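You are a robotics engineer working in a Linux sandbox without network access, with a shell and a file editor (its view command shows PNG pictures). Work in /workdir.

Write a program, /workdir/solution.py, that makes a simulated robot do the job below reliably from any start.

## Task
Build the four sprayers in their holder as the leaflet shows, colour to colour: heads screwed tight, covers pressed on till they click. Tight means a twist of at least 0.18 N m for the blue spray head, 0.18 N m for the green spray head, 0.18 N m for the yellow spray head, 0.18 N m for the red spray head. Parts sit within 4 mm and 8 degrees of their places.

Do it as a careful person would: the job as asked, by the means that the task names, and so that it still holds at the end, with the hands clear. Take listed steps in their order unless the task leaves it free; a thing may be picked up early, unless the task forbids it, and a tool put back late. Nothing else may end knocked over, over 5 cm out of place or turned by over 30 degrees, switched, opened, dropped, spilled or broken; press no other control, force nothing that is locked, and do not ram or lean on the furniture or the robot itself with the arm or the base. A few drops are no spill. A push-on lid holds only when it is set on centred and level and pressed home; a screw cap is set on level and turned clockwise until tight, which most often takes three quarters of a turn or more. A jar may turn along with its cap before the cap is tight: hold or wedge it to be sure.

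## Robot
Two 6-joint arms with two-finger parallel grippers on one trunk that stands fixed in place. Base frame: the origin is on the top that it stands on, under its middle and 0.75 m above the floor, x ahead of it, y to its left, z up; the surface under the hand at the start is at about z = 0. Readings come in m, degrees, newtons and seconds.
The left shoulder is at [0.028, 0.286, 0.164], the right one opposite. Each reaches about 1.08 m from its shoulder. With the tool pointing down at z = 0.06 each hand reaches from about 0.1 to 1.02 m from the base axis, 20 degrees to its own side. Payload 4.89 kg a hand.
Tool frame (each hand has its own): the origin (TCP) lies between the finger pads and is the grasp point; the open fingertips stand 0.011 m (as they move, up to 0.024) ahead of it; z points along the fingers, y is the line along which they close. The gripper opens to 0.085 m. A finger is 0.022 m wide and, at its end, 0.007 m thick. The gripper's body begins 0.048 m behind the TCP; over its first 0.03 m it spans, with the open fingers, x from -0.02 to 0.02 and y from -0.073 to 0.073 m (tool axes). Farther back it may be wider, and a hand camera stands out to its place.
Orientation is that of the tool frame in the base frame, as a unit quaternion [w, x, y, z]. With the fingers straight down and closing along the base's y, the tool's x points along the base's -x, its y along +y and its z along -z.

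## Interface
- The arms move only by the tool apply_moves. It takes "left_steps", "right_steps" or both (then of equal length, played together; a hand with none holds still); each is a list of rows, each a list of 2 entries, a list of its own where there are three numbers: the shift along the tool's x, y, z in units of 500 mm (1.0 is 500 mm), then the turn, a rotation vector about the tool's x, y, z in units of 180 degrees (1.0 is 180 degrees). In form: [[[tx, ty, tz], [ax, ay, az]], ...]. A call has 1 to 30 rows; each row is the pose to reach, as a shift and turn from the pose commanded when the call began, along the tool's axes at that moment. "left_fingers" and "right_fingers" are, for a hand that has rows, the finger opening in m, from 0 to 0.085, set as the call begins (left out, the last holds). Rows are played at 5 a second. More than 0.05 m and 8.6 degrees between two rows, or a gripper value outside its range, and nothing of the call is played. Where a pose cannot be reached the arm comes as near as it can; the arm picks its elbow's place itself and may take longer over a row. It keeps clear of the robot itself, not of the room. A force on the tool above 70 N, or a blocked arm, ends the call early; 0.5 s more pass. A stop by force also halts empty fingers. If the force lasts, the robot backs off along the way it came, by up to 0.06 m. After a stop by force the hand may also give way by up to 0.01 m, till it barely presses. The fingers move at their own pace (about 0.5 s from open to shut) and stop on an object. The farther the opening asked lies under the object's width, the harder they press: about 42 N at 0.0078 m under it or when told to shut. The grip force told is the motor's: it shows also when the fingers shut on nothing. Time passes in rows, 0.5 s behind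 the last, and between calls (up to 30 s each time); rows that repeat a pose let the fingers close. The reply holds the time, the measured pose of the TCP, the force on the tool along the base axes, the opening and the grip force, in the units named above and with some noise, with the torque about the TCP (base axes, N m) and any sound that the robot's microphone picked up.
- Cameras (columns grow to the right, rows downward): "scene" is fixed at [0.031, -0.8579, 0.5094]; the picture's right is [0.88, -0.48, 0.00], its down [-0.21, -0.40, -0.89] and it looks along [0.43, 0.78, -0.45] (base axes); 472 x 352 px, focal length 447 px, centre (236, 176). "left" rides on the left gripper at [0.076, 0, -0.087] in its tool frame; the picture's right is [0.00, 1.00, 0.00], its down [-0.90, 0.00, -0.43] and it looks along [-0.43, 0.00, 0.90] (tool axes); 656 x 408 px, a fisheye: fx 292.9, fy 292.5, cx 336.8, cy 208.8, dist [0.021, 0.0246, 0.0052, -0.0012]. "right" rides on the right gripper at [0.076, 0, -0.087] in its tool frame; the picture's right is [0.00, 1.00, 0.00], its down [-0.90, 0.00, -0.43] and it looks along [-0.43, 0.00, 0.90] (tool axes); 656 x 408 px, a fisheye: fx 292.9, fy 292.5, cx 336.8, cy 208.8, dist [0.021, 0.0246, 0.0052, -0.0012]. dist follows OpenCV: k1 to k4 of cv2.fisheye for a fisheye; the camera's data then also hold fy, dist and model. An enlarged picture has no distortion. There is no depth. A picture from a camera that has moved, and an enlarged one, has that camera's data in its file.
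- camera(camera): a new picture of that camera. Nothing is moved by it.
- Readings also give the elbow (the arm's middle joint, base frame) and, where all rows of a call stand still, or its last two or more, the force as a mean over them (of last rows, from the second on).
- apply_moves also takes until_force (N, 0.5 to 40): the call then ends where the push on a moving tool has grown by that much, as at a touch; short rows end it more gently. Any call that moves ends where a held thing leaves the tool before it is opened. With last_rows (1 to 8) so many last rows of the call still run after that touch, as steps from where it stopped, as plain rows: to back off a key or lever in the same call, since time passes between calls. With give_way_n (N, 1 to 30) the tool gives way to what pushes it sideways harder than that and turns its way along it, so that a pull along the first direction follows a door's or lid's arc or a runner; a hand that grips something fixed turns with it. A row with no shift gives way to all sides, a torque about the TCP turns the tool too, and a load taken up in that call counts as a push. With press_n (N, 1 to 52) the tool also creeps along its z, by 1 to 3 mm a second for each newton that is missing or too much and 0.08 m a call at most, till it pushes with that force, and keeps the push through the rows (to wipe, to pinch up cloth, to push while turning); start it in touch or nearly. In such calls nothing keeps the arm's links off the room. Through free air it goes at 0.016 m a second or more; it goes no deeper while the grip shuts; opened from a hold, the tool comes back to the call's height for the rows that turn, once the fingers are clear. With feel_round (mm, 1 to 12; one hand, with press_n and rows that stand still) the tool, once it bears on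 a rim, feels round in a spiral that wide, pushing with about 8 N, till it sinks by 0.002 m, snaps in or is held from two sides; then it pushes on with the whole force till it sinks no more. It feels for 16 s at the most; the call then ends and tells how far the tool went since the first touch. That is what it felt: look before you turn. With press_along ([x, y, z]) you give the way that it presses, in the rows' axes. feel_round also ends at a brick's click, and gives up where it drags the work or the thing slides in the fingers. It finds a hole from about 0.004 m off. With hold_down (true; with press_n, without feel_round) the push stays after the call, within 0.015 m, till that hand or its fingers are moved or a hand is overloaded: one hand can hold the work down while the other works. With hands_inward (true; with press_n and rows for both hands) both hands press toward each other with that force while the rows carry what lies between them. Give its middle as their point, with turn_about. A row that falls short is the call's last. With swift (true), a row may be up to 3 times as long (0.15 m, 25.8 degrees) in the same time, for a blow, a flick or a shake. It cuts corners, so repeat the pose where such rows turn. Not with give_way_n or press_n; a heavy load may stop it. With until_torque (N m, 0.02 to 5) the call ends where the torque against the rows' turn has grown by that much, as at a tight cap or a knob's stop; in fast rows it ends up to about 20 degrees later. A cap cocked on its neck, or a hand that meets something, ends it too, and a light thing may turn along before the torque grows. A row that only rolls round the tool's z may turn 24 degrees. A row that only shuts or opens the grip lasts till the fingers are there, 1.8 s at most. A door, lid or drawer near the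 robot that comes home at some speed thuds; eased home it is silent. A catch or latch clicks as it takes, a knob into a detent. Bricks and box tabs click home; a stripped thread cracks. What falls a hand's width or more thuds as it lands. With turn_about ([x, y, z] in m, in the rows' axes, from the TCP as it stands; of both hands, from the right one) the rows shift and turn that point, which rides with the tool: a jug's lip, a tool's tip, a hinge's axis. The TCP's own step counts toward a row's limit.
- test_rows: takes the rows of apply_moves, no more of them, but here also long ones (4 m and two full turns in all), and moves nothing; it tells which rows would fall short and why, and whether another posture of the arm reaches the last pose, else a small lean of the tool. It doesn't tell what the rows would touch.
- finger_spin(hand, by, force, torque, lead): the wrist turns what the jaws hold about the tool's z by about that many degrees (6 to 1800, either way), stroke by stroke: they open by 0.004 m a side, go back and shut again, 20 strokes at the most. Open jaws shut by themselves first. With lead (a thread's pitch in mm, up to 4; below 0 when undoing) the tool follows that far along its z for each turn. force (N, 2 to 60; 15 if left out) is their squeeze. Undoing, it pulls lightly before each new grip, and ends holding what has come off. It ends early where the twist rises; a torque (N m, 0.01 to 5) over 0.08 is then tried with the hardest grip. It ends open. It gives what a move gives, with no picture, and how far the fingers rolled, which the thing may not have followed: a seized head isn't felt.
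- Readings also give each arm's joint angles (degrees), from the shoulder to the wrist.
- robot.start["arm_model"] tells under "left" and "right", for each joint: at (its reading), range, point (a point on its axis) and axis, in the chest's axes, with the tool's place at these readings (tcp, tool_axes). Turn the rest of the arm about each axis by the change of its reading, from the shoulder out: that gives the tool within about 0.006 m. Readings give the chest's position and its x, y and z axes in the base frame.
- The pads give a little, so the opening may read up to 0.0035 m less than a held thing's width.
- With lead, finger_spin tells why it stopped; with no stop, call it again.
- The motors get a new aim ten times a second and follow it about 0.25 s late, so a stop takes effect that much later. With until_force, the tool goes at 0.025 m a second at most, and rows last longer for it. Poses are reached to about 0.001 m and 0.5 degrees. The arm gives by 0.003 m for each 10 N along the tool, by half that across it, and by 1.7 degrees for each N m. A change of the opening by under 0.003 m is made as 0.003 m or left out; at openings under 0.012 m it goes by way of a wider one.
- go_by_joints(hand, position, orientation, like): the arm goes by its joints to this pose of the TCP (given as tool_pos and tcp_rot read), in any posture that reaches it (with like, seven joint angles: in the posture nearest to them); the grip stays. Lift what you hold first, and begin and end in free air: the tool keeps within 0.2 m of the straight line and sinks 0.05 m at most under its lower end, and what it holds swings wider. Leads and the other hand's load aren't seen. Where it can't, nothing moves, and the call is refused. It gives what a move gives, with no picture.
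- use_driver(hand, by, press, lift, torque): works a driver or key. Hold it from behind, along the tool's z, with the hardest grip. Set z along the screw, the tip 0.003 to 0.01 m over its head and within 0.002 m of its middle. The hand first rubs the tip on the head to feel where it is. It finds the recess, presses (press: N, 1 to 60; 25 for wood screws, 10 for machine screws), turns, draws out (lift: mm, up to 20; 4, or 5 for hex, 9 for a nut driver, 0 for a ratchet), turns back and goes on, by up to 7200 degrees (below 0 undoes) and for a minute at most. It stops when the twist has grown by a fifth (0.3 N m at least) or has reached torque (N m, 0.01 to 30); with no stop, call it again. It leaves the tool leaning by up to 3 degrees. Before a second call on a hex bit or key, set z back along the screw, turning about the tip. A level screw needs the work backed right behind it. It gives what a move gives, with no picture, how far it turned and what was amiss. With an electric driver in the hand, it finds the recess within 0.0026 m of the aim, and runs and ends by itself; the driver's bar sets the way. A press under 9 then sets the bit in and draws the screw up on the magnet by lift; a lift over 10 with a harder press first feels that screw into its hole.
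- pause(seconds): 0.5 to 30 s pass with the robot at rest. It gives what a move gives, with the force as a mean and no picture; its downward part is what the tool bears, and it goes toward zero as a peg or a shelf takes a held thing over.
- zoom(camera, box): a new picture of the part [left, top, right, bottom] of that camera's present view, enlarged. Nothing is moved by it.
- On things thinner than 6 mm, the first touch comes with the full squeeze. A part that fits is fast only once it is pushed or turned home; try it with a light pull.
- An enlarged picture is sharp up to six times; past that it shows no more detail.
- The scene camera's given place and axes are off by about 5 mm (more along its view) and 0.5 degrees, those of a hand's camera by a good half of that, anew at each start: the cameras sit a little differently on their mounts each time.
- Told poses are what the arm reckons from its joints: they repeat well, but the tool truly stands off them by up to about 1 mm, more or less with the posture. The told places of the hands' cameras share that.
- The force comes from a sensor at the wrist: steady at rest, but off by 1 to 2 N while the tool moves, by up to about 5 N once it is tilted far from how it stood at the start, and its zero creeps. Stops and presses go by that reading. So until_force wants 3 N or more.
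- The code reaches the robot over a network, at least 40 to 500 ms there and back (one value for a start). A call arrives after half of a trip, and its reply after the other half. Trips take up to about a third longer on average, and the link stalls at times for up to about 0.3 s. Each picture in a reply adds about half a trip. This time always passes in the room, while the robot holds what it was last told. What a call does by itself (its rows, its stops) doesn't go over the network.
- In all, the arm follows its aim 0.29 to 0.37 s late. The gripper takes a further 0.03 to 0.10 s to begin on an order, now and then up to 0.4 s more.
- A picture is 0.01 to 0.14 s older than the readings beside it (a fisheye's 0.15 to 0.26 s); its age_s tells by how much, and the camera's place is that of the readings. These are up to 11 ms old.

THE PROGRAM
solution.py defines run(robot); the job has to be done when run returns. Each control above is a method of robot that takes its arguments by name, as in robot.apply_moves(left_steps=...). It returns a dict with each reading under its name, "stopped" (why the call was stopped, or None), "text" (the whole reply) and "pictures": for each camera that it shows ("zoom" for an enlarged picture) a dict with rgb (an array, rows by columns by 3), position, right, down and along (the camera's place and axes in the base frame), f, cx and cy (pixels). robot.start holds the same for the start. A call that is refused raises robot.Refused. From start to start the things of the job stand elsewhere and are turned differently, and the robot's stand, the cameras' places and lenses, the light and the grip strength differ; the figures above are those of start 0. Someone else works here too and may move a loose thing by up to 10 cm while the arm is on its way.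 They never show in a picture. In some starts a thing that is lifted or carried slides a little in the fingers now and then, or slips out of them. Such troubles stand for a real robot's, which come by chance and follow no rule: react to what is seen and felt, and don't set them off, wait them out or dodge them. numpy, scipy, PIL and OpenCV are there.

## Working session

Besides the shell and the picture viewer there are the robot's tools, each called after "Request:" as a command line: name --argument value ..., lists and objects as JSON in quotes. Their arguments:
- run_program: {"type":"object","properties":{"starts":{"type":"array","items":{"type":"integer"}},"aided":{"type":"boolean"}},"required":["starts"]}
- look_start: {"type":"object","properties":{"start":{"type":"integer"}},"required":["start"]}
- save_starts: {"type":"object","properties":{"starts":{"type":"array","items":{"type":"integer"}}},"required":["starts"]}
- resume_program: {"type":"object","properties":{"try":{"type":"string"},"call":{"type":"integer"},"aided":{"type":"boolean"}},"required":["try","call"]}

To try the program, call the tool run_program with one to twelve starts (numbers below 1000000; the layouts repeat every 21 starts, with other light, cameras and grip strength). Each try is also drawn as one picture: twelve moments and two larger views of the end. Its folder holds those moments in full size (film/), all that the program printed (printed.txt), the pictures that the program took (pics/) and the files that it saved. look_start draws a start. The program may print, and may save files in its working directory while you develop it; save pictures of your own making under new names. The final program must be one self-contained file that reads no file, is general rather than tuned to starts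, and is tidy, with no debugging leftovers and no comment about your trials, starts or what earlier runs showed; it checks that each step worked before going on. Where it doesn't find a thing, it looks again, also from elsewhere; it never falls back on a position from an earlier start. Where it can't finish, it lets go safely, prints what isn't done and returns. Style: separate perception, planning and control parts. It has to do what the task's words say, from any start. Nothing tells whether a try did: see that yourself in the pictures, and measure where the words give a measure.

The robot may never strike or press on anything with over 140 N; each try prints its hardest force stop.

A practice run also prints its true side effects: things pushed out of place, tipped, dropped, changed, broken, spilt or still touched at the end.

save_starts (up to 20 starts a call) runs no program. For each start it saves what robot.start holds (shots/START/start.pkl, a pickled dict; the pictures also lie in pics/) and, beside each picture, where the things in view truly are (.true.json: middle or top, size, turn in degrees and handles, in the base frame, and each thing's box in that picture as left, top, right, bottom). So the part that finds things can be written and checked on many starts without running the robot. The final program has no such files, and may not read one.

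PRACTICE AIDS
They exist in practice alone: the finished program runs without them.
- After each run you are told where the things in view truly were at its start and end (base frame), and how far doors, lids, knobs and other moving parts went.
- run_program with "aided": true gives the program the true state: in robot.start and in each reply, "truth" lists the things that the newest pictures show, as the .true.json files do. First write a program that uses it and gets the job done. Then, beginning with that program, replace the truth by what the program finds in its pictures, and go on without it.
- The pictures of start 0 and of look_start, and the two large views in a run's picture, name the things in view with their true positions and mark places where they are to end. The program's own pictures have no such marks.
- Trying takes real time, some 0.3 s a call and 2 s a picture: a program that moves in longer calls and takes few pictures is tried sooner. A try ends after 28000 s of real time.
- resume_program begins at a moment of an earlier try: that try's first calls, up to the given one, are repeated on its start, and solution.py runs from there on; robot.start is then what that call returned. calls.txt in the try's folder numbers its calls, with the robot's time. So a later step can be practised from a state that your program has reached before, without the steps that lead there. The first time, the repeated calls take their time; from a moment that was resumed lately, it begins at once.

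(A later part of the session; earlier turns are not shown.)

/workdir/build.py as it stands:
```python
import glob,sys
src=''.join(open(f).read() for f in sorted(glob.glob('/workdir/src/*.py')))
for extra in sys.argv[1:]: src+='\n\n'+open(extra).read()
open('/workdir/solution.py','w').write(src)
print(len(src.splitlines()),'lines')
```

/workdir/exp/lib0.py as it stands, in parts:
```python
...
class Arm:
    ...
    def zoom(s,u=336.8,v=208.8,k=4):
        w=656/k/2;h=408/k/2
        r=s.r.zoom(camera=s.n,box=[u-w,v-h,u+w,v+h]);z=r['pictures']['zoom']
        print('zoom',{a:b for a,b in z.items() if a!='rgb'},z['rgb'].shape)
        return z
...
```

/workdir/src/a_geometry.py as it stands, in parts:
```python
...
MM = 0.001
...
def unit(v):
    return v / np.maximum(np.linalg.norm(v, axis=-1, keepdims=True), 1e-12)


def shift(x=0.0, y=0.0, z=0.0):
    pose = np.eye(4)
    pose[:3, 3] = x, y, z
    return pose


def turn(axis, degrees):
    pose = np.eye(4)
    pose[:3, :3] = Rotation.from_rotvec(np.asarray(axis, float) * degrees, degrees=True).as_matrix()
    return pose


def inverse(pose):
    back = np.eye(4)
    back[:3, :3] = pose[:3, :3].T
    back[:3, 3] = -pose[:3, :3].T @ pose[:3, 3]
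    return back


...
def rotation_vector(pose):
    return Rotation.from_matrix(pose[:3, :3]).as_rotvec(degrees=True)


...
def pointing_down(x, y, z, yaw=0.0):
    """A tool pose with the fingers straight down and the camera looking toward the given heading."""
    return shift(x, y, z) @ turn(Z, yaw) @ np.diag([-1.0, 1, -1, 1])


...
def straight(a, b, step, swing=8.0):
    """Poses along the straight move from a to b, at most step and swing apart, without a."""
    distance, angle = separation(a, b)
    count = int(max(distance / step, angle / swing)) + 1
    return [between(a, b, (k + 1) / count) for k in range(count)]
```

```bash
cd /workdir; cat runs/022_start9/x.txt | cut -c1-420
```

```text
{'name': 'blue label bottle', 'centre': [0.345, 0.096, 0.079], 'size': [0.056, 0.044, 0.146], 'yaw': 90.0, 'tilt': 0, 'foot_top_z': [0.006, 0.152]}
{'name': 'blue neck ring', 'centre': [0.347, 0.096, 0.128], 'size': [0.042, 0.04, 0.011], 'yaw': 163.0, 'tilt': 0, 'foot_top_z': [0.122, 0.133]}
{'name': 'dip tube', 'centre': [0.345, 0.096, 0.091], 'size': [0.026, 0.026, 0.151], 'yaw': -16.0, 'tilt': 0, 'foot_top_z': [0.016, 0.167]}
{'name': 'blue spray head', 'centre': [0.262, 0.094, 0.241], 'size': [0.08, 0.033, 0.058], 'yaw': -180.0, 'tilt': 1, 'foot_top_z': [0.211, 0.27]}
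{'name': 'blue pump cover', 'centre': [0.095, 0.177, 0.008], 'size': [0.062, 0.027, 0.016], 'yaw': 130.0, 'tilt': 0, 'foot_top_z': [0.0, 0.016]}
home [   0.3   -0.4    0.3][  0.11  -0.23   0.11] C [   0.3   -0.4    0.3][  0.11  -0.23   0.11]
m 0.02 1 0 err [  -0.7    0.1   -0.3][  0.11  -0.23   0.11] vsC [  -0.4   -0.3    0.1][  0.23  -0.46   0.23]
m 0.02 1 0 err [   1.0    0.2    0.4][ -0.46   0.34  -0.46] vsC [   0.6   -0.1    0.3][ -0.23  -0.11  -0.23]
m 0.02 1 0 err [  -0.6   -0.6    0.2][  0.11  -0.23   0.11] vsC [  -0.0   -0.8    0.6][ -0.12  -0.34  -0.11]
m 0.02 1 0 err [   0.4    0.6   -0.2][  0.11   0.46   0.11] vsC [   0.3   -0.2    0.5][ -0.00   0.11   0.00]
m 0.02 1 2 err [  -0.5   -0.4    0.0][  0.11  -0.23   0.11] vsC [  -0.2   -0.6    0.6][  0.11  -0.11   0.12]
m 0.02 1 2 err [  -0.3    0.1   -0.4][  0.11  -0.23   0.11] vsC [  -0.5   -0.5    0.2][  0.23  -0.34   0.23]
m 0.02 1 2 err [   0.4    0.1    0.2][ -0.46   0.34  -0.34] vsC [  -0.1   -0.5    0.2][ -0.23   0.00  -0.11]
m 0.02 1 2 err [  -0.5    0.0    0.5][  0.11  -0.23   0.11] vsC [  -0.5   -0.5    0.7][ -0.12  -0.23   0.00]
m 0.003 1 0 err [   0.4    0.3    0.2][  0.23  -0.23   0.11] vsC [  -0.1   -0.2    0.9][  0.11  -0.46   0.12]
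m 0.003 1 0 err [   0.0   -0.3   -0.7][  0.11   0.34   0.11] vsC [  -0.1   -0.5    0.3][  0.23  -0.11   0.23]
m 0.003 1 0 err [  -0.3    0.3    0.5][ -0.34  -0.23  -0.46] vsC [  -0.4   -0.2    0.8][ -0.12  -0.34  -0.23]
m 0.003 1 0 err [  -0.2   -0.5   -0.5][  0.34  -0.11   0.11] vsC [  -0.6   -0.7    0.3][  0.23  -0.46  -0.12]
m 0.003 1 2 err [   0.4    0.9   -0.1][ -0.34   0.34   0.11] vsC [  -0.2    0.2    0.1][ -0.11  -0.11   0.00]
m 0.003 1 2 err [  -0.5   -0.3    1.0][  0.34  -0.11   0.11] vsC [  -0.7   -0.1    1.2][  0.23  -0.23   0.11]
m 0.003 1 2 err [   0.2   -0.0   -1.2][ -0.34  -0.11  -0.46] vsC [  -0.5   -0.1   -0.0][ -0.12  -0.34  -0.34]
m 0.003 1 2 err [   0.4   -0.4    0.8][  0.23   0.34   0.11] vsC [  -0.1   -0.6    0.7][  0.11   0.00  -0.23]
m 0.001 1 0 err [   0.3    0.4   -0.5][ -0.34  -0.23   0.11] vsC [   0.2   -0.1    0.2][ -0.23  -0.23  -0.11]
m 0.001 1 0 err [   0.1    0.5    1.0][  0.34  -0.11   0.11] vsC [   0.3    0.3    1.2][  0.11  -0.34  -0.00]
m 0.001 1 0 err [  -0.4   -0.8   -0.5][ -0.34   0.34   0.11] vsC [  -0.1   -0.5    0.7][ -0.23  -0.00   0.11]
m 0.001 1 0 err [  -0.3    0.4    0.4][  0.34  -0.11  -0.34] vsC [  -0.3   -0.1    1.1][  0.11  -0.11  -0.23]
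m 0.02 8 0 err [   0.1   -0.3   -0.2][ -0.00  -0.11   0.11] vsC [  -0.2   -0.4    0.9][  0.11  -0.23  -0.11]
m 0.02 8 0 err [  -0.4   -0.1    0.1][ -0.23  -0.23   0.11] vsC [  -0.7   -0.5    0.9][ -0.11  -0.46   0.00]
m 0.02 8 0 err [   0.7   -0.1   -0.4][  0.23   0.46   0.23] vsC [   0.1   -0.6    0.6][  0.12  -0.00   0.23]
m 0.02 8 0 err [  -0.1    0.2    0.0][ -0.34  -0.23  -0.34] vsC [   0.0   -0.5    0.7][ -0.23  -0.23  -0.11]
c 0.02 1 0 err [  -0.1   -0.2   -0.0][ -0.23  -0.23  -0.34] vsC [  -0.1   -0.2   -0.0][ -0.23  -0.23  -0.34]
c 0.02 1 0 err [   0.2   -0.1    0.6][ -0.23  -0.23  -0.34] vsC [   0.2   -0.1    0.6][ -0.23  -0.23  -0.34]
c 0.02 1 0 err [   0.2   -0.3    0.9][ -0.23  -0.23  -0.34] vsC [   0.2   -0.3    0.9][ -0.23  -0.23  -0.34]
c 0.02 1 0 err [  -0.3    0.1    0.2][ -0.23  -0.23  -0.34] vsC [  -0.3    0.1    0.2][ -0.23  -0.23  -0.34]
c 0.02 1 2 err [  -0.2   -0.4    1.0][  0.11  -0.11   0.23] vsC [  -0.2   -0.4    1.0][  0.11  -0.11   0.23]
c 0.02 1 2 err [  -0.2   -0.6    0.8][  0.11  -0.11   0.23] vsC [  -0.2   -0.6    0.8][  0.11  -0.11   0.23]
c 0.02 1 2 err [  -0.1   -0.8    0.6][  0.11  -0.11   0.11] vsC [  -0.1   -0.8    0.6][  0.11  -0.11   0.11]
c 0.02 1 2 err [   0.0   -0.4    0.6][  0.11  -0.11   0.23] vsC [   0.0   -0.4    0.6][  0.11  -0.11   0.23]
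c 0.003 1 0 err [   0.2   -0.0    0.7][  0.11  -0.11   0.11] vsC [   0.2   -0.0    0.7][  0.11  -0.11   0.11]
c 0.003 1 0 err [  -0.3   -0.6    0.6][  0.11  -0.11   0.11] vsC [  -0.3   -0.6    0.6][  0.11  -0.11   0.11]
c 0.003 1 0 err [   0.2   -0.8    0.1][  0.11  -0.11   0.23] vsC [   0.2   -0.8    0.1][  0.11  -0.11   0.23]
c 0.003 1 0 err [  -0.3   -0.5    0.6][  0.11  -0.11   0.11] vsC [  -0.3   -0.5    0.6][  0.11  -0.11   0.11]
c 0.003 1 2 err [   0.0   -0.6    0.2][  0.11  -0.11   0.11] vsC [   0.0   -0.6    0.2][  0.11  -0.11   0.11]
c 0.003 1 2 err [  -0.3   -0.4    0.7][  0.11  -0.11   0.23] vsC [  -0.3   -0.4    0.7][  0.11  -0.11   0.23]
c 0.003 1 2 err [   0.1   -1.0    0.6][  0.11  -0.11   0.23] vsC [   0.1   -1.0    0.6][  0.11  -0.11   0.23]
c 0.003 1 2 err [  -0.4   -0.2    0.3][  0.11  -0.11   0.23] vsC [  -0.4   -0.2    0.3][  0.11  -0.11   0.23]
c 0.001 1 0 err [  -0.4   -0.5    0.7][  0.11  -0.11   0.23] vsC [  -0.4   -0.5    0.7][  0.11  -0.11   0.23]
c 0.001 1 0 err [  -0.2   -0.4    0.2][  0.11  -0.11   0.23] vsC [  -0.2   -0.4    0.2][  0.11  -0.11   0.23]
c 0.001 1 0 err [   0.5   -0.1    0.5][  0.11  -0.11   0.23] vsC [   0.5   -0.1    0.5][  0.11  -0.11   0.23]
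c 0.001 1 0 err [  -0.5   -0.6    0.6][  0.11  -0.11   0.23] vsC [  -0.5   -0.6    0.6][  0.11  -0.11   0.23]
c 0.02 8 0 err [   0.3   -0.5    0.1][  0.11  -0.11   0.11] vsC [   0.3   -0.5    0.1][  0.11  -0.11   0.11]
c 0.02 8 0 err [   0.0   -0.1    0.3][  0.11  -0.11   0.11] vsC [   0.0   -0.1    0.3][  0.11  -0.11   0.11]
c 0.02 8 0 err [  -0.1    0.0    0.5][  0.11  -0.11   0.11] vsC [  -0.1    0.0    0.5][  0.11  -0.11   0.11]
c 0.02 8 0 err [   0.1   -0.3    0.8][  0.11  -0.11   0.23] vsC [   0.1   -0.3    0.8][  0.11  -0.11   0.23]
again [  -0.3   -0.4   -0.1][  0.11  -0.11  -0.34] vsC [  -0.2   -0.7    0.7][  0.23  -0.23  -0.11]
again [  -0.1    0.6   -0.3][ -0.46  -0.23   0.23] vsC [  -0.3   -0.1    0.4][ -0.23  -0.46   0.12]
again [  -0.1   -0.5   -0.3][  0.11   0.34   0.11] vsC [  -0.4   -0.6    0.1][ -0.11  -0.12   0.23]
again [   0.0    0.7    0.5][  0.11  -0.11  -0.46] vsC [  -0.4    0.1    0.6][  0.00  -0.23  -0.23]
again [   0.0   -0.3   -0.6][  0.11  -0.11   0.23] vsC [  -0.4   -0.2   -0.0][  0.12  -0.34   0.00]
pause [  -0.1   -0.2   -0.6][  0.11  -0.11   0.23] [  -0.4    0.8    0.8] [-0.100 -0.040  0.010]
pause [  -0.1   -0.3   -0.6][  0.11  -0.11   0.23] [  -0.4    0.9    1.2] [-0.130 -0.050 -0.010]
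pause [  -0.1   -0.3   -0.6][  0.11  -0.11   0.23] [  -0.4    0.8    1.0] [-0.110 -0.040  0.000]
time_s: 1747.8
left_tool_pos: [0.0191, 0.0569, 0.6231]
left_tcp_rot: [-0.001, 0.991, 0.132, 0.0]
left_force: [-0.3, -0.2, -0.7]
left_mean force: [-0.32, -0.19, -0.56]
left_ft_torque: [0.06, -0.07, 0.03]
left_gripper_width: 0.0444
left_grasp_force: 0.0
left_joint angles: [75.0, -4.9, 0.0, 49.7, 44.8, 90.0, -89.8]
left_elbow: [0.0443, 0.4531, 0.5879]
right_tool_pos: [0.3439, 0.0957, 0.2594]
right_tcp_rot: [-0.001, 1.0, 0.002, 0.001]
right_force: [-0.4, 0.8, 1.0]
right_mean force: [-0.36, 0.77, 1.0]
right_ft_torque: [-0.11, -0.04, 0.0]
right_gripper_width: 0.0248
right_grasp_force: 41.9
right_joint angles: [48.0, 12.0, 0.0, 89.5, 101.7, 90.0, -132.2]
right_elbow: [0.1139, -0.3499, 0.58]
chest position: [0.0, 0.0001, 0.1641]
chest axes: [[1.0, 0.0, 0.0], [0.0, 1.0, 0.0], [0.0, 0.0, 1.0]]
```

```bash
cd /workdir && cat > exp/xlib.py <<'E'
class XP:
    def __init__(s,robot,side):
        s.robot=robot;s.R=dict(robot.start);s.out=open('x.txt','w');s.side=side;s.C=s.pose()
    def P(s,*a): print(*a,file=s.out,flush=True)
    def g(s,k): return np.array(s.R[s.side+'_'+k],float)
    def pose(s):
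        p=shift(*s.g('tool_pos'));p[:3,:3]=Rotation.from_quat(np.roll(s.g('tcp_rot'),-1)).as_matrix();return p
    def go(s,poses,fingers=None,**kw):
        back=inverse(s.C);rows=[]
        for p in poses:
            d=back@p;rows.append([(d[:3,3]/0.5).tolist(),(rotation_vector(d)/180).tolist()])
        if fingers is not None: kw[s.side+'_fingers']=fingers
        r=s.robot.apply_moves(**{s.side+'_steps':rows},**kw);s.R.update(r);s.C=p
        if r['stopped']: s.C=s.pose()
        return r
    def line(s,t,step=0.03,still=0,**kw): return s.go(straight(s.C,t,step)+[t]*still,**kw)
    def pause(s,t=0.5): s.R.update(s.robot.pause(seconds=t))
    def truth(s):
        r=s.robot.zoom(camera=s.side,box=[200,100,470,400]);return r['truth']
    def yaw(s): q=s.pose();return np.degrees(np.arctan2(-q[0,1],q[1,1]))
    def say(s,tag,r=None):
        s.P(tag,f(s.g('tool_pos')),'yaw %.1f'%s.yaw(),'F',f(s.g('force'),1),'T',f(s.g('ft_torque'),1,2),'w %.1f'%(s.g('gripper_width')*1000),(r or {}).get('stopped') or '',(r or {}).get('heard',''))
f=lambda v,k=1000,d=1:'['+' '.join('%6.*f'%(d,x*k) for x in np.ravel(v))+']'
E
cat > exp/x2.py <<'E'
def run(robot):
    x=XP(robot,'right')
    at=lambda dx,dy,z:pointing_down(0.345+dx*MM,0.096+dy*MM,z*MM,180)
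    x.line(at(0,0,250));x.line(at(0,0,216),0.01,4);x.say('idle')
    F0=x.g('mean force');T0=x.g('ft_torque');x.pause();T0=(T0+x.g('ft_torque'))/2
    for dx,dy in [(0,0),(3,0),(-3,0),(0,3),(0,-3),(2,0),(-2,0),(0,2),(0,-2),(1,0),(-1,0),(0,1),(0,-1),(1,1),(-1,-1),(1,-1),(-1,1),(0,0),(4.5,0),(0,4.5),(0.5,0),(-0.5,0),(0,0.5),(0,-0.5),(0,0)]:
        up=shift(z=0.216-x.C[2,3])@x.C
        x.go([up,up,at(dx,dy,216),at(dx,dy,215)]+[at(dx,dy,z) for z in (213,211.5,210,208.5,207,207,207,207,207)])
        F=x.g('mean force')-F0;T=x.g('ft_torque')-T0
        arm=np.array([0,0,-0.057]);T2=T-np.cross(arm,F*[1,1,0])
        x.P('peck',dx,dy,f(x.g('tool_pos')-[0.345,0.096,0]),'F',f(F,1),'T',f(T,1,2),'contact',f([-T2[1]/F[2],T2[0]/F[2]]) if F[2]>2 else '')
        if F[2]<2.5:
            x.go([at(dx,dy,z) for z in (205.5,204,202.5,201,201,201,201)]);x.P('     deeper',f(x.g('tool_pos')-[0.345,0.096,0]),'F',f(x.g('mean force')-F0,1))
        if dy==4.5 or (dx,dy)==(0,0):
            x.P([(t['name'],t['centre'],t['tilt'],t['yaw']) for t in x.truth() if t['centre'][1]>0.08 and t['centre'][1]<0.11])
E
python build.py exp/xlib.py exp/x2.py
```

```text
2056 lines
```

Request:
resume_program --try "021_start9" --call 638 --aided true

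```text
start 9: the program ran to its end; ended at 1779 s after 41 calls; force stops 0; side effects: sp head blue is still touched; picture: runs/023_start9/film.png
truly, at the start (base frame, m): blue label bottle middle [0.267, -0.061, 0.073], turned 42.0 degrees; blue neck ring middle [0.258, -0.156, 0.006], turned 124.0 degrees; dip tube middle [0.267, -0.38, 0.083], turned -90.0 degrees; green label bottle middle [0.422, 0.07, 0.073], turned -21.0 degrees; green neck ring middle [0.467, -0.206, 0.006], turned -163.0 degrees; dip tube middle [0.336, -0.38, 0.083], turned -90.0 degrees; yellow label bottle middle [0.431, -0.538, 0.073], turned -96.0 degrees; yellow neck ring middle [0.221, -0.256, 0.006], turned -150.0 degrees; dip tube middle [0.403, -0.38, 0.083], turned -90.0 degrees; red label bottle middle [0.431, -0.05, 0.073], turned -103.0 degrees; red neck ring middle [0.47, -0.445, 0.006], turned 94.0 degrees; dip tube middle [0.472, -0.38, 0.083], turned -90.0 degrees; blue spray head middle [0.394, 0.178, 0.029], turned 86.0 degrees; blue pump cover middle [0.095, 0.177, 0.008], turned 130.0 degrees; green spray head middle [0.295, 0.234, 0.037], turned -56.0 degrees; green pump cover middle [0.38, 0.336, 0.008], turned 110.0 degrees
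truly, at the end (base frame, m): blue label bottle middle [0.346, 0.096, 0.079], turned 90.0 degrees; blue neck ring middle [0.347, 0.097, 0.128], turned 163.0 degrees; dip tube middle [0.345, -0.235, 0.091], turned -74.0 degrees; green label bottle middle [0.345, -0.015, 0.079], turned -92.0 degrees; green neck ring middle [0.344, -0.014, 0.128], turned -130.0 degrees; dip tube middle [0.345, -0.016, 0.091], turned -70.0 degrees; yellow label bottle middle [0.345, -0.125, 0.079], turned -92.0 degrees; yellow neck ring middle [0.346, -0.124, 0.128], turned -126.0 degrees; dip tube middle [0.344, -0.125, 0.091], turned 34.0 degrees; red label bottle middle [0.345, -0.235, 0.079], turned -92.0 degrees; red neck ring middle [0.346, -0.235, 0.128], turned 59.0 degrees; dip tube middle [0.346, 0.096, 0.091], turned -16.0 degrees; blue spray head middle [0.335, 0.096, 0.171], turned -180.0 degrees; blue pump cover middle [0.095, 0.177, 0.008], turned 130.0 degrees; green spray head middle [0.344, -0.026, 0.163], turned -94.0 degrees; green pump cover middle [0.38, 0.336, 0.008], turned 110.0 degrees
```

```bash
cd /workdir; cat runs/023_start9/x.txt | cut -c1-320
```

```text
idle [ 345.0   95.8  216.1] yaw -179.9 F [  -0.6    1.2    1.2] T [ -0.16  -0.07   0.02] w 24.8  
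peck 0 0 [   0.1   -0.4  207.2] F [   0.1   -0.3   -0.6] T [ -0.02   0.00   0.00] contact 
     deeper [  -0.1   -0.5  200.9] F [   0.5   -0.4   -0.0]
[('blue label bottle', [0.345, 0.096, 0.079], 0, 90.0), ('blue neck ring', [0.347, 0.096, 0.128], 0, 163.0), ('dip tube', [0.345, 0.096, 0.091], 0, -16.0), ('blue spray head', [0.334, 0.096, 0.171], 1, -180.0)]
peck 3 0 [   3.1   -0.1  210.0] F [  -0.7   -1.0    7.0] T [ -0.04   0.08  -0.02] contact [  -6.1    2.6]
peck -3 0 [  -2.7    0.2  209.7] F [   0.0   -1.0    6.0] T [ -0.10  -0.03  -0.02] contact [   5.0   -7.7]
peck 0 3 [   0.3    2.9  210.2] F [  -0.8   -1.4    6.2] T [ -0.02   0.11   0.02] contact [  -9.9   10.1]
peck 0 -3 [   0.3   -2.9  209.9] F [  -1.1   -1.0    6.3] T [  0.04   0.12  -0.01] contact [  -8.9   15.5]
peck 2 0 [   1.8   -0.1  209.6] F [  -0.0   -1.3    7.0] T [ -0.10   0.25   0.00] contact [ -35.4   -3.9]
peck -2 0 [  -1.1   -0.2  210.3] F [  -0.1   -0.9    7.2] T [ -0.04   0.01  -0.03] contact [  -0.9    1.3]
peck 0 2 [   0.3    2.2  209.8] F [  -0.8   -1.1    6.2] T [ -0.10   0.09  -0.01] contact [  -7.4   -5.7]
peck 0 -2 [   0.7   -1.7  210.0] F [  -0.5   -1.0    5.9] T [  0.05   0.12  -0.02] contact [ -15.7   18.3]
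peck 1 0 [   1.6    0.2  210.5] F [  -1.0   -0.8    6.5] T [ -0.02   0.06  -0.03] contact [  -0.5    3.6]
peck -1 0 [  -0.6    0.0  207.3] F [   0.2   -0.2   -0.7] T [  0.00   0.05   0.00] contact 
     deeper [  -0.6   -0.4  200.8] F [  -0.1   -0.6    0.2]
peck 0 1 [   0.5    1.1  210.4] F [   0.2   -1.4    6.6] T [ -0.08   0.19   0.01] contact [ -30.6   -0.5]
peck 0 -1 [  -0.2   -1.3  207.3] F [   0.1   -0.6   -0.2] T [  0.08   0.02   0.00] contact 
     deeper [   0.0   -1.1  201.5] F [   0.2   -0.2    0.2]
peck 1 1 [   1.3    1.4  210.4] F [  -0.6   -1.3    7.1] T [ -0.04   0.11  -0.02] contact [ -10.8    4.8]
peck -1 -1 [  -0.4   -0.7  210.3] F [   0.2   -1.2    6.2] T [  0.08  -0.01  -0.01] contact [  -0.2   23.5]
peck 1 -1 [   1.2   -0.7  210.7] F [  -0.3   -0.8    6.6] T [ -0.03   0.11   0.00] contact [ -14.3    2.5]
peck -1 1 [  -0.7    0.7  210.2] F [   0.1   -0.9    6.8] T [ -0.15   0.15  -0.01] contact [ -23.0  -14.3]
peck 0 0 [   0.3   -0.1  207.5] F [   0.0   -0.0   -0.4] T [ -0.03   0.03   0.00] contact 
     deeper [   0.6   -0.1  201.0] F [   0.8   -0.3   -0.5]
[('blue label bottle', [0.346, 0.096, 0.079], 0, 90.0), ('blue neck ring', [0.347, 0.097, 0.128], 0, 163.0), ('dip tube', [0.346, 0.096, 0.091], 0, -16.0), ('blue spray head', [0.335, 0.096, 0.171], 1, -180.0)]
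peck 4.5 0 [   4.7   -0.1  209.8] F [  -0.6   -0.9    7.4] T [ -0.05   0.11   0.02] contact [ -10.6    0.5]
peck 0 4.5 [   0.1    4.6  209.9] F [  -0.6   -1.1    6.4] T [ -0.09   0.10   0.00] contact [ -10.0   -3.9]
[('blue label bottle', [0.346, 0.096, 0.078], 0, 90.0), ('blue neck ring', [0.347, 0.097, 0.126], 0, 163.0), ('dip tube', [0.346, 0.096, 0.089], 0, -16.0), ('blue spray head', [0.334, 0.101, 0.18], 1, -180.0)]
peck 0.5 0 [   0.6   -0.4  207.3] F [   0.6   -0.3   -0.0] T [  0.03   0.05  -0.01] contact 
     deeper [   0.8   -0.6  201.2] F [   0.3   -0.2    0.1]
peck -0.5 0 [  -0.7    0.1  207.6] F [   0.0    0.1    0.3] T [  0.01   0.02  -0.02] contact 
     deeper [  -0.7    0.1  201.1] F [   0.1   -0.9    0.5]
peck 0 0.5 [   0.5    0.0  207.6] F [   0.2    0.4   -0.6] T [ -0.06   0.02   0.00] contact 
     deeper [   0.4    0.1  201.1] F [   0.2    0.4    0.3]
peck 0 -0.5 [   0.6   -0.7  207.1] F [   0.4   -0.3    0.0] T [  0.03   0.05  -0.02] contact 
     deeper [   0.5   -0.8  201.9] F [   0.5   -0.0   -0.1]
peck 0 0 [   0.5    0.4  207.6] F [  -0.0   -0.1    0.3] T [ -0.01  -0.02   0.00] contact 
     deeper [   0.4    0.3  201.2] F [   0.4    0.1    0.3]
[('blue label bottle', [0.346, 0.096, 0.079], 0, 90.0), ('blue neck ring', [0.347, 0.097, 0.128], 0, 163.0), ('dip tube', [0.346, 0.096, 0.091], 0, -16.0), ('blue spray head', [0.335, 0.096, 0.171], 1, -180.0)]
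```

```bash
cd /workdir && cat > exp/x3.py <<'E'
def run(robot):
    x=XP(robot,'right')
    at=lambda z,yaw=180:pointing_down(0.345,0.096,z*MM,yaw)
    def tr(): x.P([(t['name'][:16],t['centre'],t['tilt'],t['yaw']) for t in x.truth() if 0.07<t['centre'][1]<0.12])
    x.line(at(250));x.line(at(216),0.01,4);x.say('idle')
    x.line(at(201),0.002,2);x.say('in')
    for z in 199,198,197,196: x.line(at(z),0.002,2);x.say('z%d'%z)
    z0=196;lead=6/630
    def wind(a,b,off):
        angs=np.linspace(a,b,int((b-a)/8)+2)[1:]
        for k in range(0,len(angs),15):
            r=x.go([at(z0-lead*t,180-t+off) for t in angs[k:k+15]],until_torque=0.3);x.say('wind %.0f'%angs[k:k+15][-1],r)
    def regrip(t,off):
        x.go([x.C],0.044);z=z0-lead*t
        x.go([at(z+40,180-t+off)]*2+[at(z+40,180-t+off+a) for a in np.linspace(0,90,12)[1:]])
        x.go([at(z+40,180-t+off+a) for a in np.linspace(90,180,12)[1:]])
        x.line(at(z+1.5,180-t+off+180),0.01);x.go([x.C],0);x.say('regripped')
    wind(0,295,0);tr();regrip(295,0);wind(295,475,180);regrip(475,180);wind(475,610,360);tr()
    for t in [613,616,619,622,624,626,628,629,630,631,632,633,634,635,636,637,638,639,640]:
        r=x.go([at(z0-lead*t,180-t+360)]*2);x.say('t %.1f'%t,r)
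        if t in (626,632): tr()
        if x.g('ft_torque')[2]>0.7: break
    tr()
    for b in 1,2,3,4,5,6:
        r=x.go([at(z0-lead*t,180-t+b+360)]*2);x.say('back %.1f'%b,r)
    tr()
    for b in 4,2,1,0:
        r=x.go([at(z0-lead*t,180-t+b+360)]*2);x.say('again %.1f'%b,r)
    r=x.go([at(z0-lead*t,180-t+2+360)]*2)
    p=x.C
    r=x.go([p]*6,press_n=24);x.say('press',r);x.P(r['text'][-300:])
    r=x.go([p]*2);x.say('still',r)
    r=x.go([p],0.044);x.say('open',r)
    r=x.line(shift(z=0.03)@p);x.say('up30',r)
    x.pause();x.say('pause');tr()
E
python build.py exp/xlib.py exp/x3.py
```

```text
2076 lines
```

Request:
resume_program --try "021_start9" --call 638 --aided true

```text
start 9: the program ran to its end; ended at 1776 s after 66 calls; force stops 0; side effects: none; picture: runs/024_start9/film.png
truly, at the start (base frame, m): blue label bottle middle [0.267, -0.061, 0.073], turned 42.0 degrees; blue neck ring middle [0.258, -0.156, 0.006], turned 124.0 degrees; dip tube middle [0.267, -0.38, 0.083], turned -90.0 degrees; green label bottle middle [0.422, 0.07, 0.073], turned -21.0 degrees; green neck ring middle [0.467, -0.206, 0.006], turned -163.0 degrees; dip tube middle [0.336, -0.38, 0.083], turned -90.0 degrees; yellow label bottle middle [0.431, -0.538, 0.073], turned -96.0 degrees; yellow neck ring middle [0.221, -0.256, 0.006], turned -150.0 degrees; dip tube middle [0.403, -0.38, 0.083], turned -90.0 degrees; red label bottle middle [0.431, -0.05, 0.073], turned -103.0 degrees; red neck ring middle [0.47, -0.445, 0.006], turned 94.0 degrees; dip tube middle [0.472, -0.38, 0.083], turned -90.0 degrees; blue spray head middle [0.394, 0.178, 0.029], turned 86.0 degrees; blue pump cover middle [0.095, 0.177, 0.008], turned 130.0 degrees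; green spray head middle [0.295, 0.234, 0.037], turned -56.0 degrees; green pump cover middle [0.38, 0.336, 0.008], turned 110.0 degrees
truly, at the end (base frame, m): blue label bottle middle [0.346, 0.095, 0.079], turned 89.0 degrees; blue neck ring middle [0.346, 0.096, 0.128], turned 160.0 degrees; green label bottle middle [0.345, -0.015, 0.079], turned -92.0 degrees; green neck ring middle [0.344, -0.014, 0.128], turned -130.0 degrees; yellow label bottle middle [0.345, -0.125, 0.079], turned -92.0 degrees; yellow neck ring middle [0.346, -0.124, 0.128], turned -126.0 degrees; red label bottle middle [0.345, -0.235, 0.079], turned -92.0 degrees; dip tube middle [0.346, 0.095, 0.091], turned -24.0 degrees; blue spray head middle [0.344, 0.085, 0.163], turned -98.0 degrees; blue pump cover middle [0.095, 0.177, 0.008], turned 130.0 degrees; green spray head middle [0.344, -0.026, 0.163], turned -94.0 degrees; green pump cover middle [0.38, 0.336, 0.008], turned 110.0 degrees; yellow spray head middle [0.344, -0.136, 0.163], turned -94.0 degrees; yellow pump cover middle [0.121, 0.302, 0.008], turned 26.0 degrees; red spray head middle [0.339, -0.244, 0.163], turned -125.0 degrees; red pump cover middle [0.1, -0.057, 0.008], turned 81.0 degrees
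```

```bash
cd /workdir; cat runs/024_start9/x.txt | cut -c1-320
```

```text
idle [ 344.8   95.9  216.2] yaw -179.9 F [  -0.6    1.2    1.2] T [ -0.16  -0.07   0.02] w 24.8  
in [ 345.0   95.6  200.8] yaw -179.9 F [  -0.2    1.4    1.1] T [ -0.22  -0.02   0.00] w 24.8  
z199 [ 344.8   95.5  199.8] yaw -179.9 F [   0.0    1.3    0.8] T [ -0.19   0.02   0.01] w 24.8  
z198 [ 345.0   95.6  198.8] yaw -179.9 F [  -0.3    1.1    0.7] T [ -0.18  -0.03   0.03] w 24.8  
z197 [ 344.8   95.5  197.8] yaw -179.9 F [  -0.7    0.9    1.0] T [ -0.17   0.06   0.02] w 24.8  
z196 [ 344.8   95.6  197.8] yaw -179.9 F [  -0.9    0.8    3.3] T [ -0.17   0.03   0.02] w 24.8  
wind 120 [ 345.6   95.6  196.7] yaw 60.5 F [  -1.1    0.3    5.7] T [ -0.18  -0.01   0.04] w 24.8  
wind 239 [ 345.5   94.9  195.8] yaw -59.2 F [  -1.7   -0.7    6.0] T [ -0.31  -0.07   0.02] w 24.8  
wind 295 [ 345.0   95.3  195.3] yaw -115.0 F [  -1.5    0.1    6.0] T [ -0.43   0.20   0.03] w 24.8  
[('blue label bottl', [0.345, 0.096, 0.079], 0, 89.0), ('blue neck ring', [0.347, 0.096, 0.127], 0, 162.0), ('dip tube', [0.345, 0.096, 0.091], 0, -18.0), ('blue spray head', [0.341, 0.086, 0.166], 0, -115.0)]
regripped [ 345.4   95.5  195.4] yaw 65.0 F [  -0.5    1.1    2.0] T [ -0.18  -0.06   0.00] w 24.8  
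wind 412 [ 345.6   94.9  194.4] yaw -52.2 F [  -1.2   -0.5    6.2] T [ -0.39   0.01   0.05] w 24.8  
wind 475 [ 345.1   95.3  193.9] yaw -115.1 F [  -1.9   -1.5    5.0] T [ -0.41   0.12   0.03] w 24.8  
regripped [ 345.2   95.6  193.9] yaw 65.0 F [  -1.2    1.1    0.8] T [ -0.17  -0.15   0.02] w 24.8  
wind 594 [ 345.7   95.6  192.4] yaw -54.3 F [  -0.5   -0.7    5.1] T [ -0.32   0.04   0.05] w 24.8  
wind 610 [ 345.7   95.5  192.2] yaw -70.0 F [  -1.0   -1.0    4.8] T [ -0.31  -0.01   0.05] w 24.8  
[('blue label bottl', [0.345, 0.095, 0.078], 0, 88.0), ('blue neck ring', [0.346, 0.096, 0.127], 0, 160.0), ('dip tube', [0.346, 0.096, 0.09], 0, -19.0), ('blue spray head', [0.349, 0.085, 0.163], 0, -70.0)]
t 613.0 [ 345.7   95.7  192.1] yaw -73.0 F [  -1.0   -2.1    4.8] T [ -0.38  -0.05   0.06] w 24.8  
t 616.0 [ 345.3   95.9  192.2] yaw -76.2 F [  -1.0   -0.9    3.6] T [ -0.24  -0.04   0.07] w 24.8  
t 619.0 [ 345.4   95.4  192.0] yaw -78.8 F [  -0.9   -0.9    5.3] T [ -0.34   0.00   0.05] w 24.8  
t 622.0 [ 345.5   95.6  192.0] yaw -82.0 F [  -0.9   -0.9    5.6] T [ -0.33   0.00   0.07] w 24.8  
t 624.0 [ 345.5   95.8  192.1] yaw -84.0 F [  -0.5   -1.6    4.9] T [ -0.47   0.00   0.10] w 24.8  
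t 626.0 [ 345.6   95.0  191.8] yaw -86.0 F [  -1.0   -0.7    5.2] T [ -0.36  -0.06   0.05] w 24.8  
[('blue label bottl', [0.345, 0.096, 0.078], 0, 88.0), ('blue neck ring', [0.346, 0.096, 0.127], 0, 160.0), ('dip tube', [0.346, 0.096, 0.09], 0, -21.0), ('blue spray head', [0.346, 0.085, 0.162], 0, -86.0)]
t 628.0 [ 345.4   95.8  192.2] yaw -87.9 F [  -1.3   -0.1    4.4] T [ -0.30  -0.06   0.11] w 24.8  
t 629.0 [ 345.5   95.4  192.0] yaw -88.9 F [  -0.9   -0.3    5.2] T [ -0.40  -0.01   0.07] w 24.8  
t 630.0 [ 345.9   94.8  191.9] yaw -89.8 F [  -0.4    0.1    3.7] T [ -0.43  -0.01   0.08] w 24.8  
t 631.0 [ 345.6   95.8  192.1] yaw -90.6 F [  -0.7    0.4    3.2] T [ -0.42   0.01   0.17] w 24.8  
t 632.0 [ 345.7   95.4  191.9] yaw -92.1 F [  -0.6   -0.1    5.2] T [ -0.42   0.01   0.09] w 24.8  
[('blue label bottl', [0.345, 0.095, 0.078], 0, 88.0), ('blue neck ring', [0.346, 0.096, 0.127], 0, 160.0), ('dip tube', [0.346, 0.095, 0.09], 0, -23.0), ('blue spray head', [0.345, 0.085, 0.162], 0, -92.0)]
t 633.0 [ 345.6   95.8  192.0] yaw -93.0 F [  -1.0   -1.0    5.5] T [ -0.32  -0.01   0.07] w 24.8  
t 634.0 [ 345.6   95.6  192.0] yaw -93.9 F [  -0.9    0.3    3.2] T [ -0.17  -0.02   0.12] w 24.8  
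t 635.0 [ 345.5   95.6  192.1] yaw -94.6 F [  -0.9    0.7    3.5] T [ -0.21  -0.01   0.20] w 24.8  
t 636.0 [ 345.4   95.8  192.1] yaw -95.8 F [  -1.1   -0.4    3.4] T [ -0.30  -0.04   0.22] w 24.8  
t 637.0 [ 345.4   95.5  191.9] yaw -96.6 F [  -0.7   -0.6    6.1] T [ -0.36   0.01   0.15] w 24.8  
t 638.0 [ 345.3   95.6  192.0] yaw -97.7 F [  -0.8   -0.7    4.0] T [ -0.32  -0.05   0.21] w 24.8  
t 639.0 [ 345.3   95.5  192.0] yaw -98.4 F [  -0.8    0.6    3.8] T [ -0.18  -0.03   0.22] w 24.8  
t 640.0 [ 345.2   95.5  192.0] yaw -99.7 F [  -0.7    0.7    3.6] T [ -0.20  -0.03   0.30] w 24.8  
[('blue label bottl', [0.345, 0.095, 0.079], 0, 88.0), ('blue neck ring', [0.346, 0.096, 0.127], 0, 160.0), ('dip tube', [0.346, 0.095, 0.09], 0, -26.0), ('blue spray head', [0.343, 0.085, 0.162], 0, -100.0)]
back 1.0 [ 345.4   96.1  191.9] yaw -99.1 F [  -0.8   -0.2    5.4] T [ -0.14  -0.06   0.01] w 24.8  
back 2.0 [ 345.6   95.4  191.8] yaw -98.2 F [   0.0    0.1    5.0] T [ -0.29  -0.08   0.01] w 24.8  
back 3.0 [ 345.7   96.0  192.0] yaw -97.3 F [   0.4   -0.4    4.7] T [ -0.24   0.08  -0.04] w 24.8  
back 4.0 [ 345.6   95.9  192.0] yaw -96.3 F [  -0.4    0.4    4.4] T [ -0.20   0.11  -0.06] w 24.8  
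back 5.0 [ 345.5   95.8  192.1] yaw -95.3 F [  -0.7    0.4    3.4] T [ -0.17   0.03  -0.07] w 24.8  
back 6.0 [ 345.5   95.7  191.9] yaw -94.5 F [  -0.4    0.7    5.7] T [ -0.24   0.11  -0.07] w 24.8  
[('blue label bottl', [0.345, 0.096, 0.078], 0, 92.0), ('blue neck ring', [0.346, 0.096, 0.127], 0, 160.0), ('dip tube', [0.346, 0.096, 0.09], 0, -21.0), ('blue spray head', [0.345, 0.085, 0.162], 0, -94.0)]
again 4.0 [ 345.4   95.9  192.0] yaw -96.3 F [  -0.2    1.1    4.0] T [ -0.24   0.07   0.01] w 24.8  
again 2.0 [ 345.4   95.8  192.1] yaw -97.9 F [  -0.7    0.7    4.2] T [ -0.31  -0.08   0.07] w 24.8  
again 1.0 [ 345.5   95.7  191.8] yaw -98.9 F [  -0.4    0.9    5.7] T [ -0.30   0.03   0.09] w 24.8  
again 0.0 [ 345.4   95.7  191.9] yaw -99.7 F [  -0.8    1.5    4.0] T [ -0.33  -0.01   0.15] w 24.8  
press [ 345.7   96.0  191.2] yaw -98.3 F [  -0.8   -1.4   23.8] T [ -0.20  -0.07  -0.01] w 24.8  
_grasp_force: 42.0
right_joint angles: [48.0, 14.7, 0.0, 96.6, 111.6, 90.4, 146.3]
right_elbow: [0.127, -0.3349, 0.5749]
right joints allow a turn about the tool's z of: [30.0, -320.0]
chest position: [0.0, 0.0001, 0.1641]
chest axes: [[1.0, 0.0, 0.0003], [0.0, 1.0, 0.0001], [-0.0003, -0.0001, 1.0]]
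still [ 345.8   96.0  191.1] yaw -98.2 F [  -0.2   -1.0   22.9] T [ -0.18  -0.06   0.02] w 24.8  
open [ 345.7   95.9  191.5] yaw -98.3 F [  -0.1    1.5    0.7] T [ -0.23   0.01   0.00] w 44.0  
up30 [ 345.3   95.7  212.1] yaw -98.3 F [   0.2    0.9    0.5] T [ -0.14   0.03   0.01] w 44.0  
pause [ 345.3   95.8  211.8] yaw -98.3 F [   0.3    0.6    0.4] T [ -0.10   0.05   0.00] w 44.0  
[('blue label bottl', [0.346, 0.095, 0.079], 0, 89.0), ('blue neck ring', [0.346, 0.096, 0.128], 0, 160.0), ('dip tube', [0.346, 0.095, 0.091], 0, -24.0), ('blue spray head', [0.344, 0.085, 0.163], 0, -98.0)]
```

```bash
cd /workdir && cat > exp/x4.py <<'E'
def run(robot):
    x=XP(robot,'left')
    def tr(): x.P([(t['name'][:16],t['centre'],t['tilt'],t['yaw']) for t in x.truth() if -0.27<t['centre'][1]<-0.15 and t['centre'][2]>0.05])
    tr()
    # tool pose at which the cover went on in the earlier try
    q=x.pose()[:3,:3]
    base=np.eye(4);base[:3,:3]=(turn(Z,56-x.yaw())@x.pose())[:3,:3];base[:3,3]=0.339,-0.243,0
    u=unit(base[:3,0]*[1,1,0]);v=base[:3,1]
    at=lambda a,b,z,yaw=0:shift(*(a*u+b*v)*MM+z*MM*Z)@base@turn(base[2,:3],yaw)
    x.line(at(0,0,262));x.line(at(0,0,226),0.01,3);x.say('idle')
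    for a,b,yaw in [(0,0,0),(0,1,0),(0,-1,0),(0,2,0),(0,-2,0),(0,3.5,0),(0,-3.5,0),(1,0,0),(-1,0,0),(2,0,0),(-2,0,0),(3.5,0,0),(-3.5,0,0),(0,0,2),(0,0,-2),(0,0,4),(0,0,-4),(0,0,0)]:
        x.go([shift(z=0.226-x.C[2,3])@x.C,at(a,b,226,yaw),at(a,b,224,yaw),at(a,b,224,yaw)])
        r=x.go([at(a,b,z,yaw) for z in np.arange(222.5,205,-1.5)],until_force=4);x.say('peck %s %s %s'%(a,b,yaw))
    tr()
    z0=x.C[2,3]*1000
    r=x.go([at(0,0,z) for z in np.arange(z0-1,z0-24,-1)],until_force=28);x.say('push',r)
    x.pause();x.say('pause');tr()
    r=x.go([x.C],0.046);x.say('open',r)
    r=x.line(shift(z=0.03)@x.C);x.say('up30',r);tr()
E
python build.py exp/xlib.py exp/x4.py
```

```text
2060 lines
```

Request:
resume_program --try "021_start9" --call 730 --aided true

```text
start 9: the program ran to its end; ended at 1958 s after 46 calls; force stops 0; side effects: none; picture: runs/025_start9/film.png
truly, at the start (base frame, m): blue label bottle middle [0.267, -0.061, 0.073], turned 42.0 degrees; blue neck ring middle [0.258, -0.156, 0.006], turned 124.0 degrees; dip tube middle [0.267, -0.38, 0.083], turned -90.0 degrees; green label bottle middle [0.422, 0.07, 0.073], turned -21.0 degrees; green neck ring middle [0.467, -0.206, 0.006], turned -163.0 degrees; dip tube middle [0.336, -0.38, 0.083], turned -90.0 degrees; yellow label bottle middle [0.431, -0.538, 0.073], turned -96.0 degrees; yellow neck ring middle [0.221, -0.256, 0.006], turned -150.0 degrees; dip tube middle [0.403, -0.38, 0.083], turned -90.0 degrees; red label bottle middle [0.431, -0.05, 0.073], turned -103.0 degrees; red neck ring middle [0.47, -0.445, 0.006], turned 94.0 degrees; dip tube middle [0.472, -0.38, 0.083], turned -90.0 degrees; blue spray head middle [0.394, 0.178, 0.029],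 turned 86.0 degrees; blue pump cover middle [0.095, 0.177, 0.008], turned 130.0 degrees; green spray head middle [0.295, 0.234, 0.037], turned -56.0 degrees; green pump cover middle [0.38, 0.336, 0.008], turned 110.0 degrees
truly, at the end (base frame, m): blue label bottle middle [0.345, 0.095, 0.079], turned 88.0 degrees; blue neck ring middle [0.346, 0.097, 0.128], turned 161.0 degrees; dip tube middle [0.345, -0.234, 0.091], turned -73.0 degrees; green label bottle middle [0.345, -0.015, 0.079], turned -92.0 degrees; green neck ring middle [0.344, -0.014, 0.128], turned -130.0 degrees; dip tube middle [0.345, -0.016, 0.091], turned -70.0 degrees; yellow label bottle middle [0.345, -0.125, 0.079], turned -92.0 degrees; yellow neck ring middle [0.346, -0.124, 0.128], turned -126.0 degrees; dip tube middle [0.344, -0.125, 0.091], turned 34.0 degrees; red label bottle middle [0.345, -0.235, 0.079], turned -92.0 degrees; red neck ring middle [0.345, -0.234, 0.128], turned 60.0 degrees; dip tube middle [0.345, 0.095, 0.091], turned -21.0 degrees; blue spray head middle [0.344, 0.084, 0.163], turned -96.0 degrees; blue pump cover middle [0.095, 0.177, 0.008], turned 130.0 degrees; green spray head middle [0.344, -0.026, 0.163], turned -94.0 degrees; green pump cover middle [0.38, 0.336, 0.008], turned 110.0 degrees
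```

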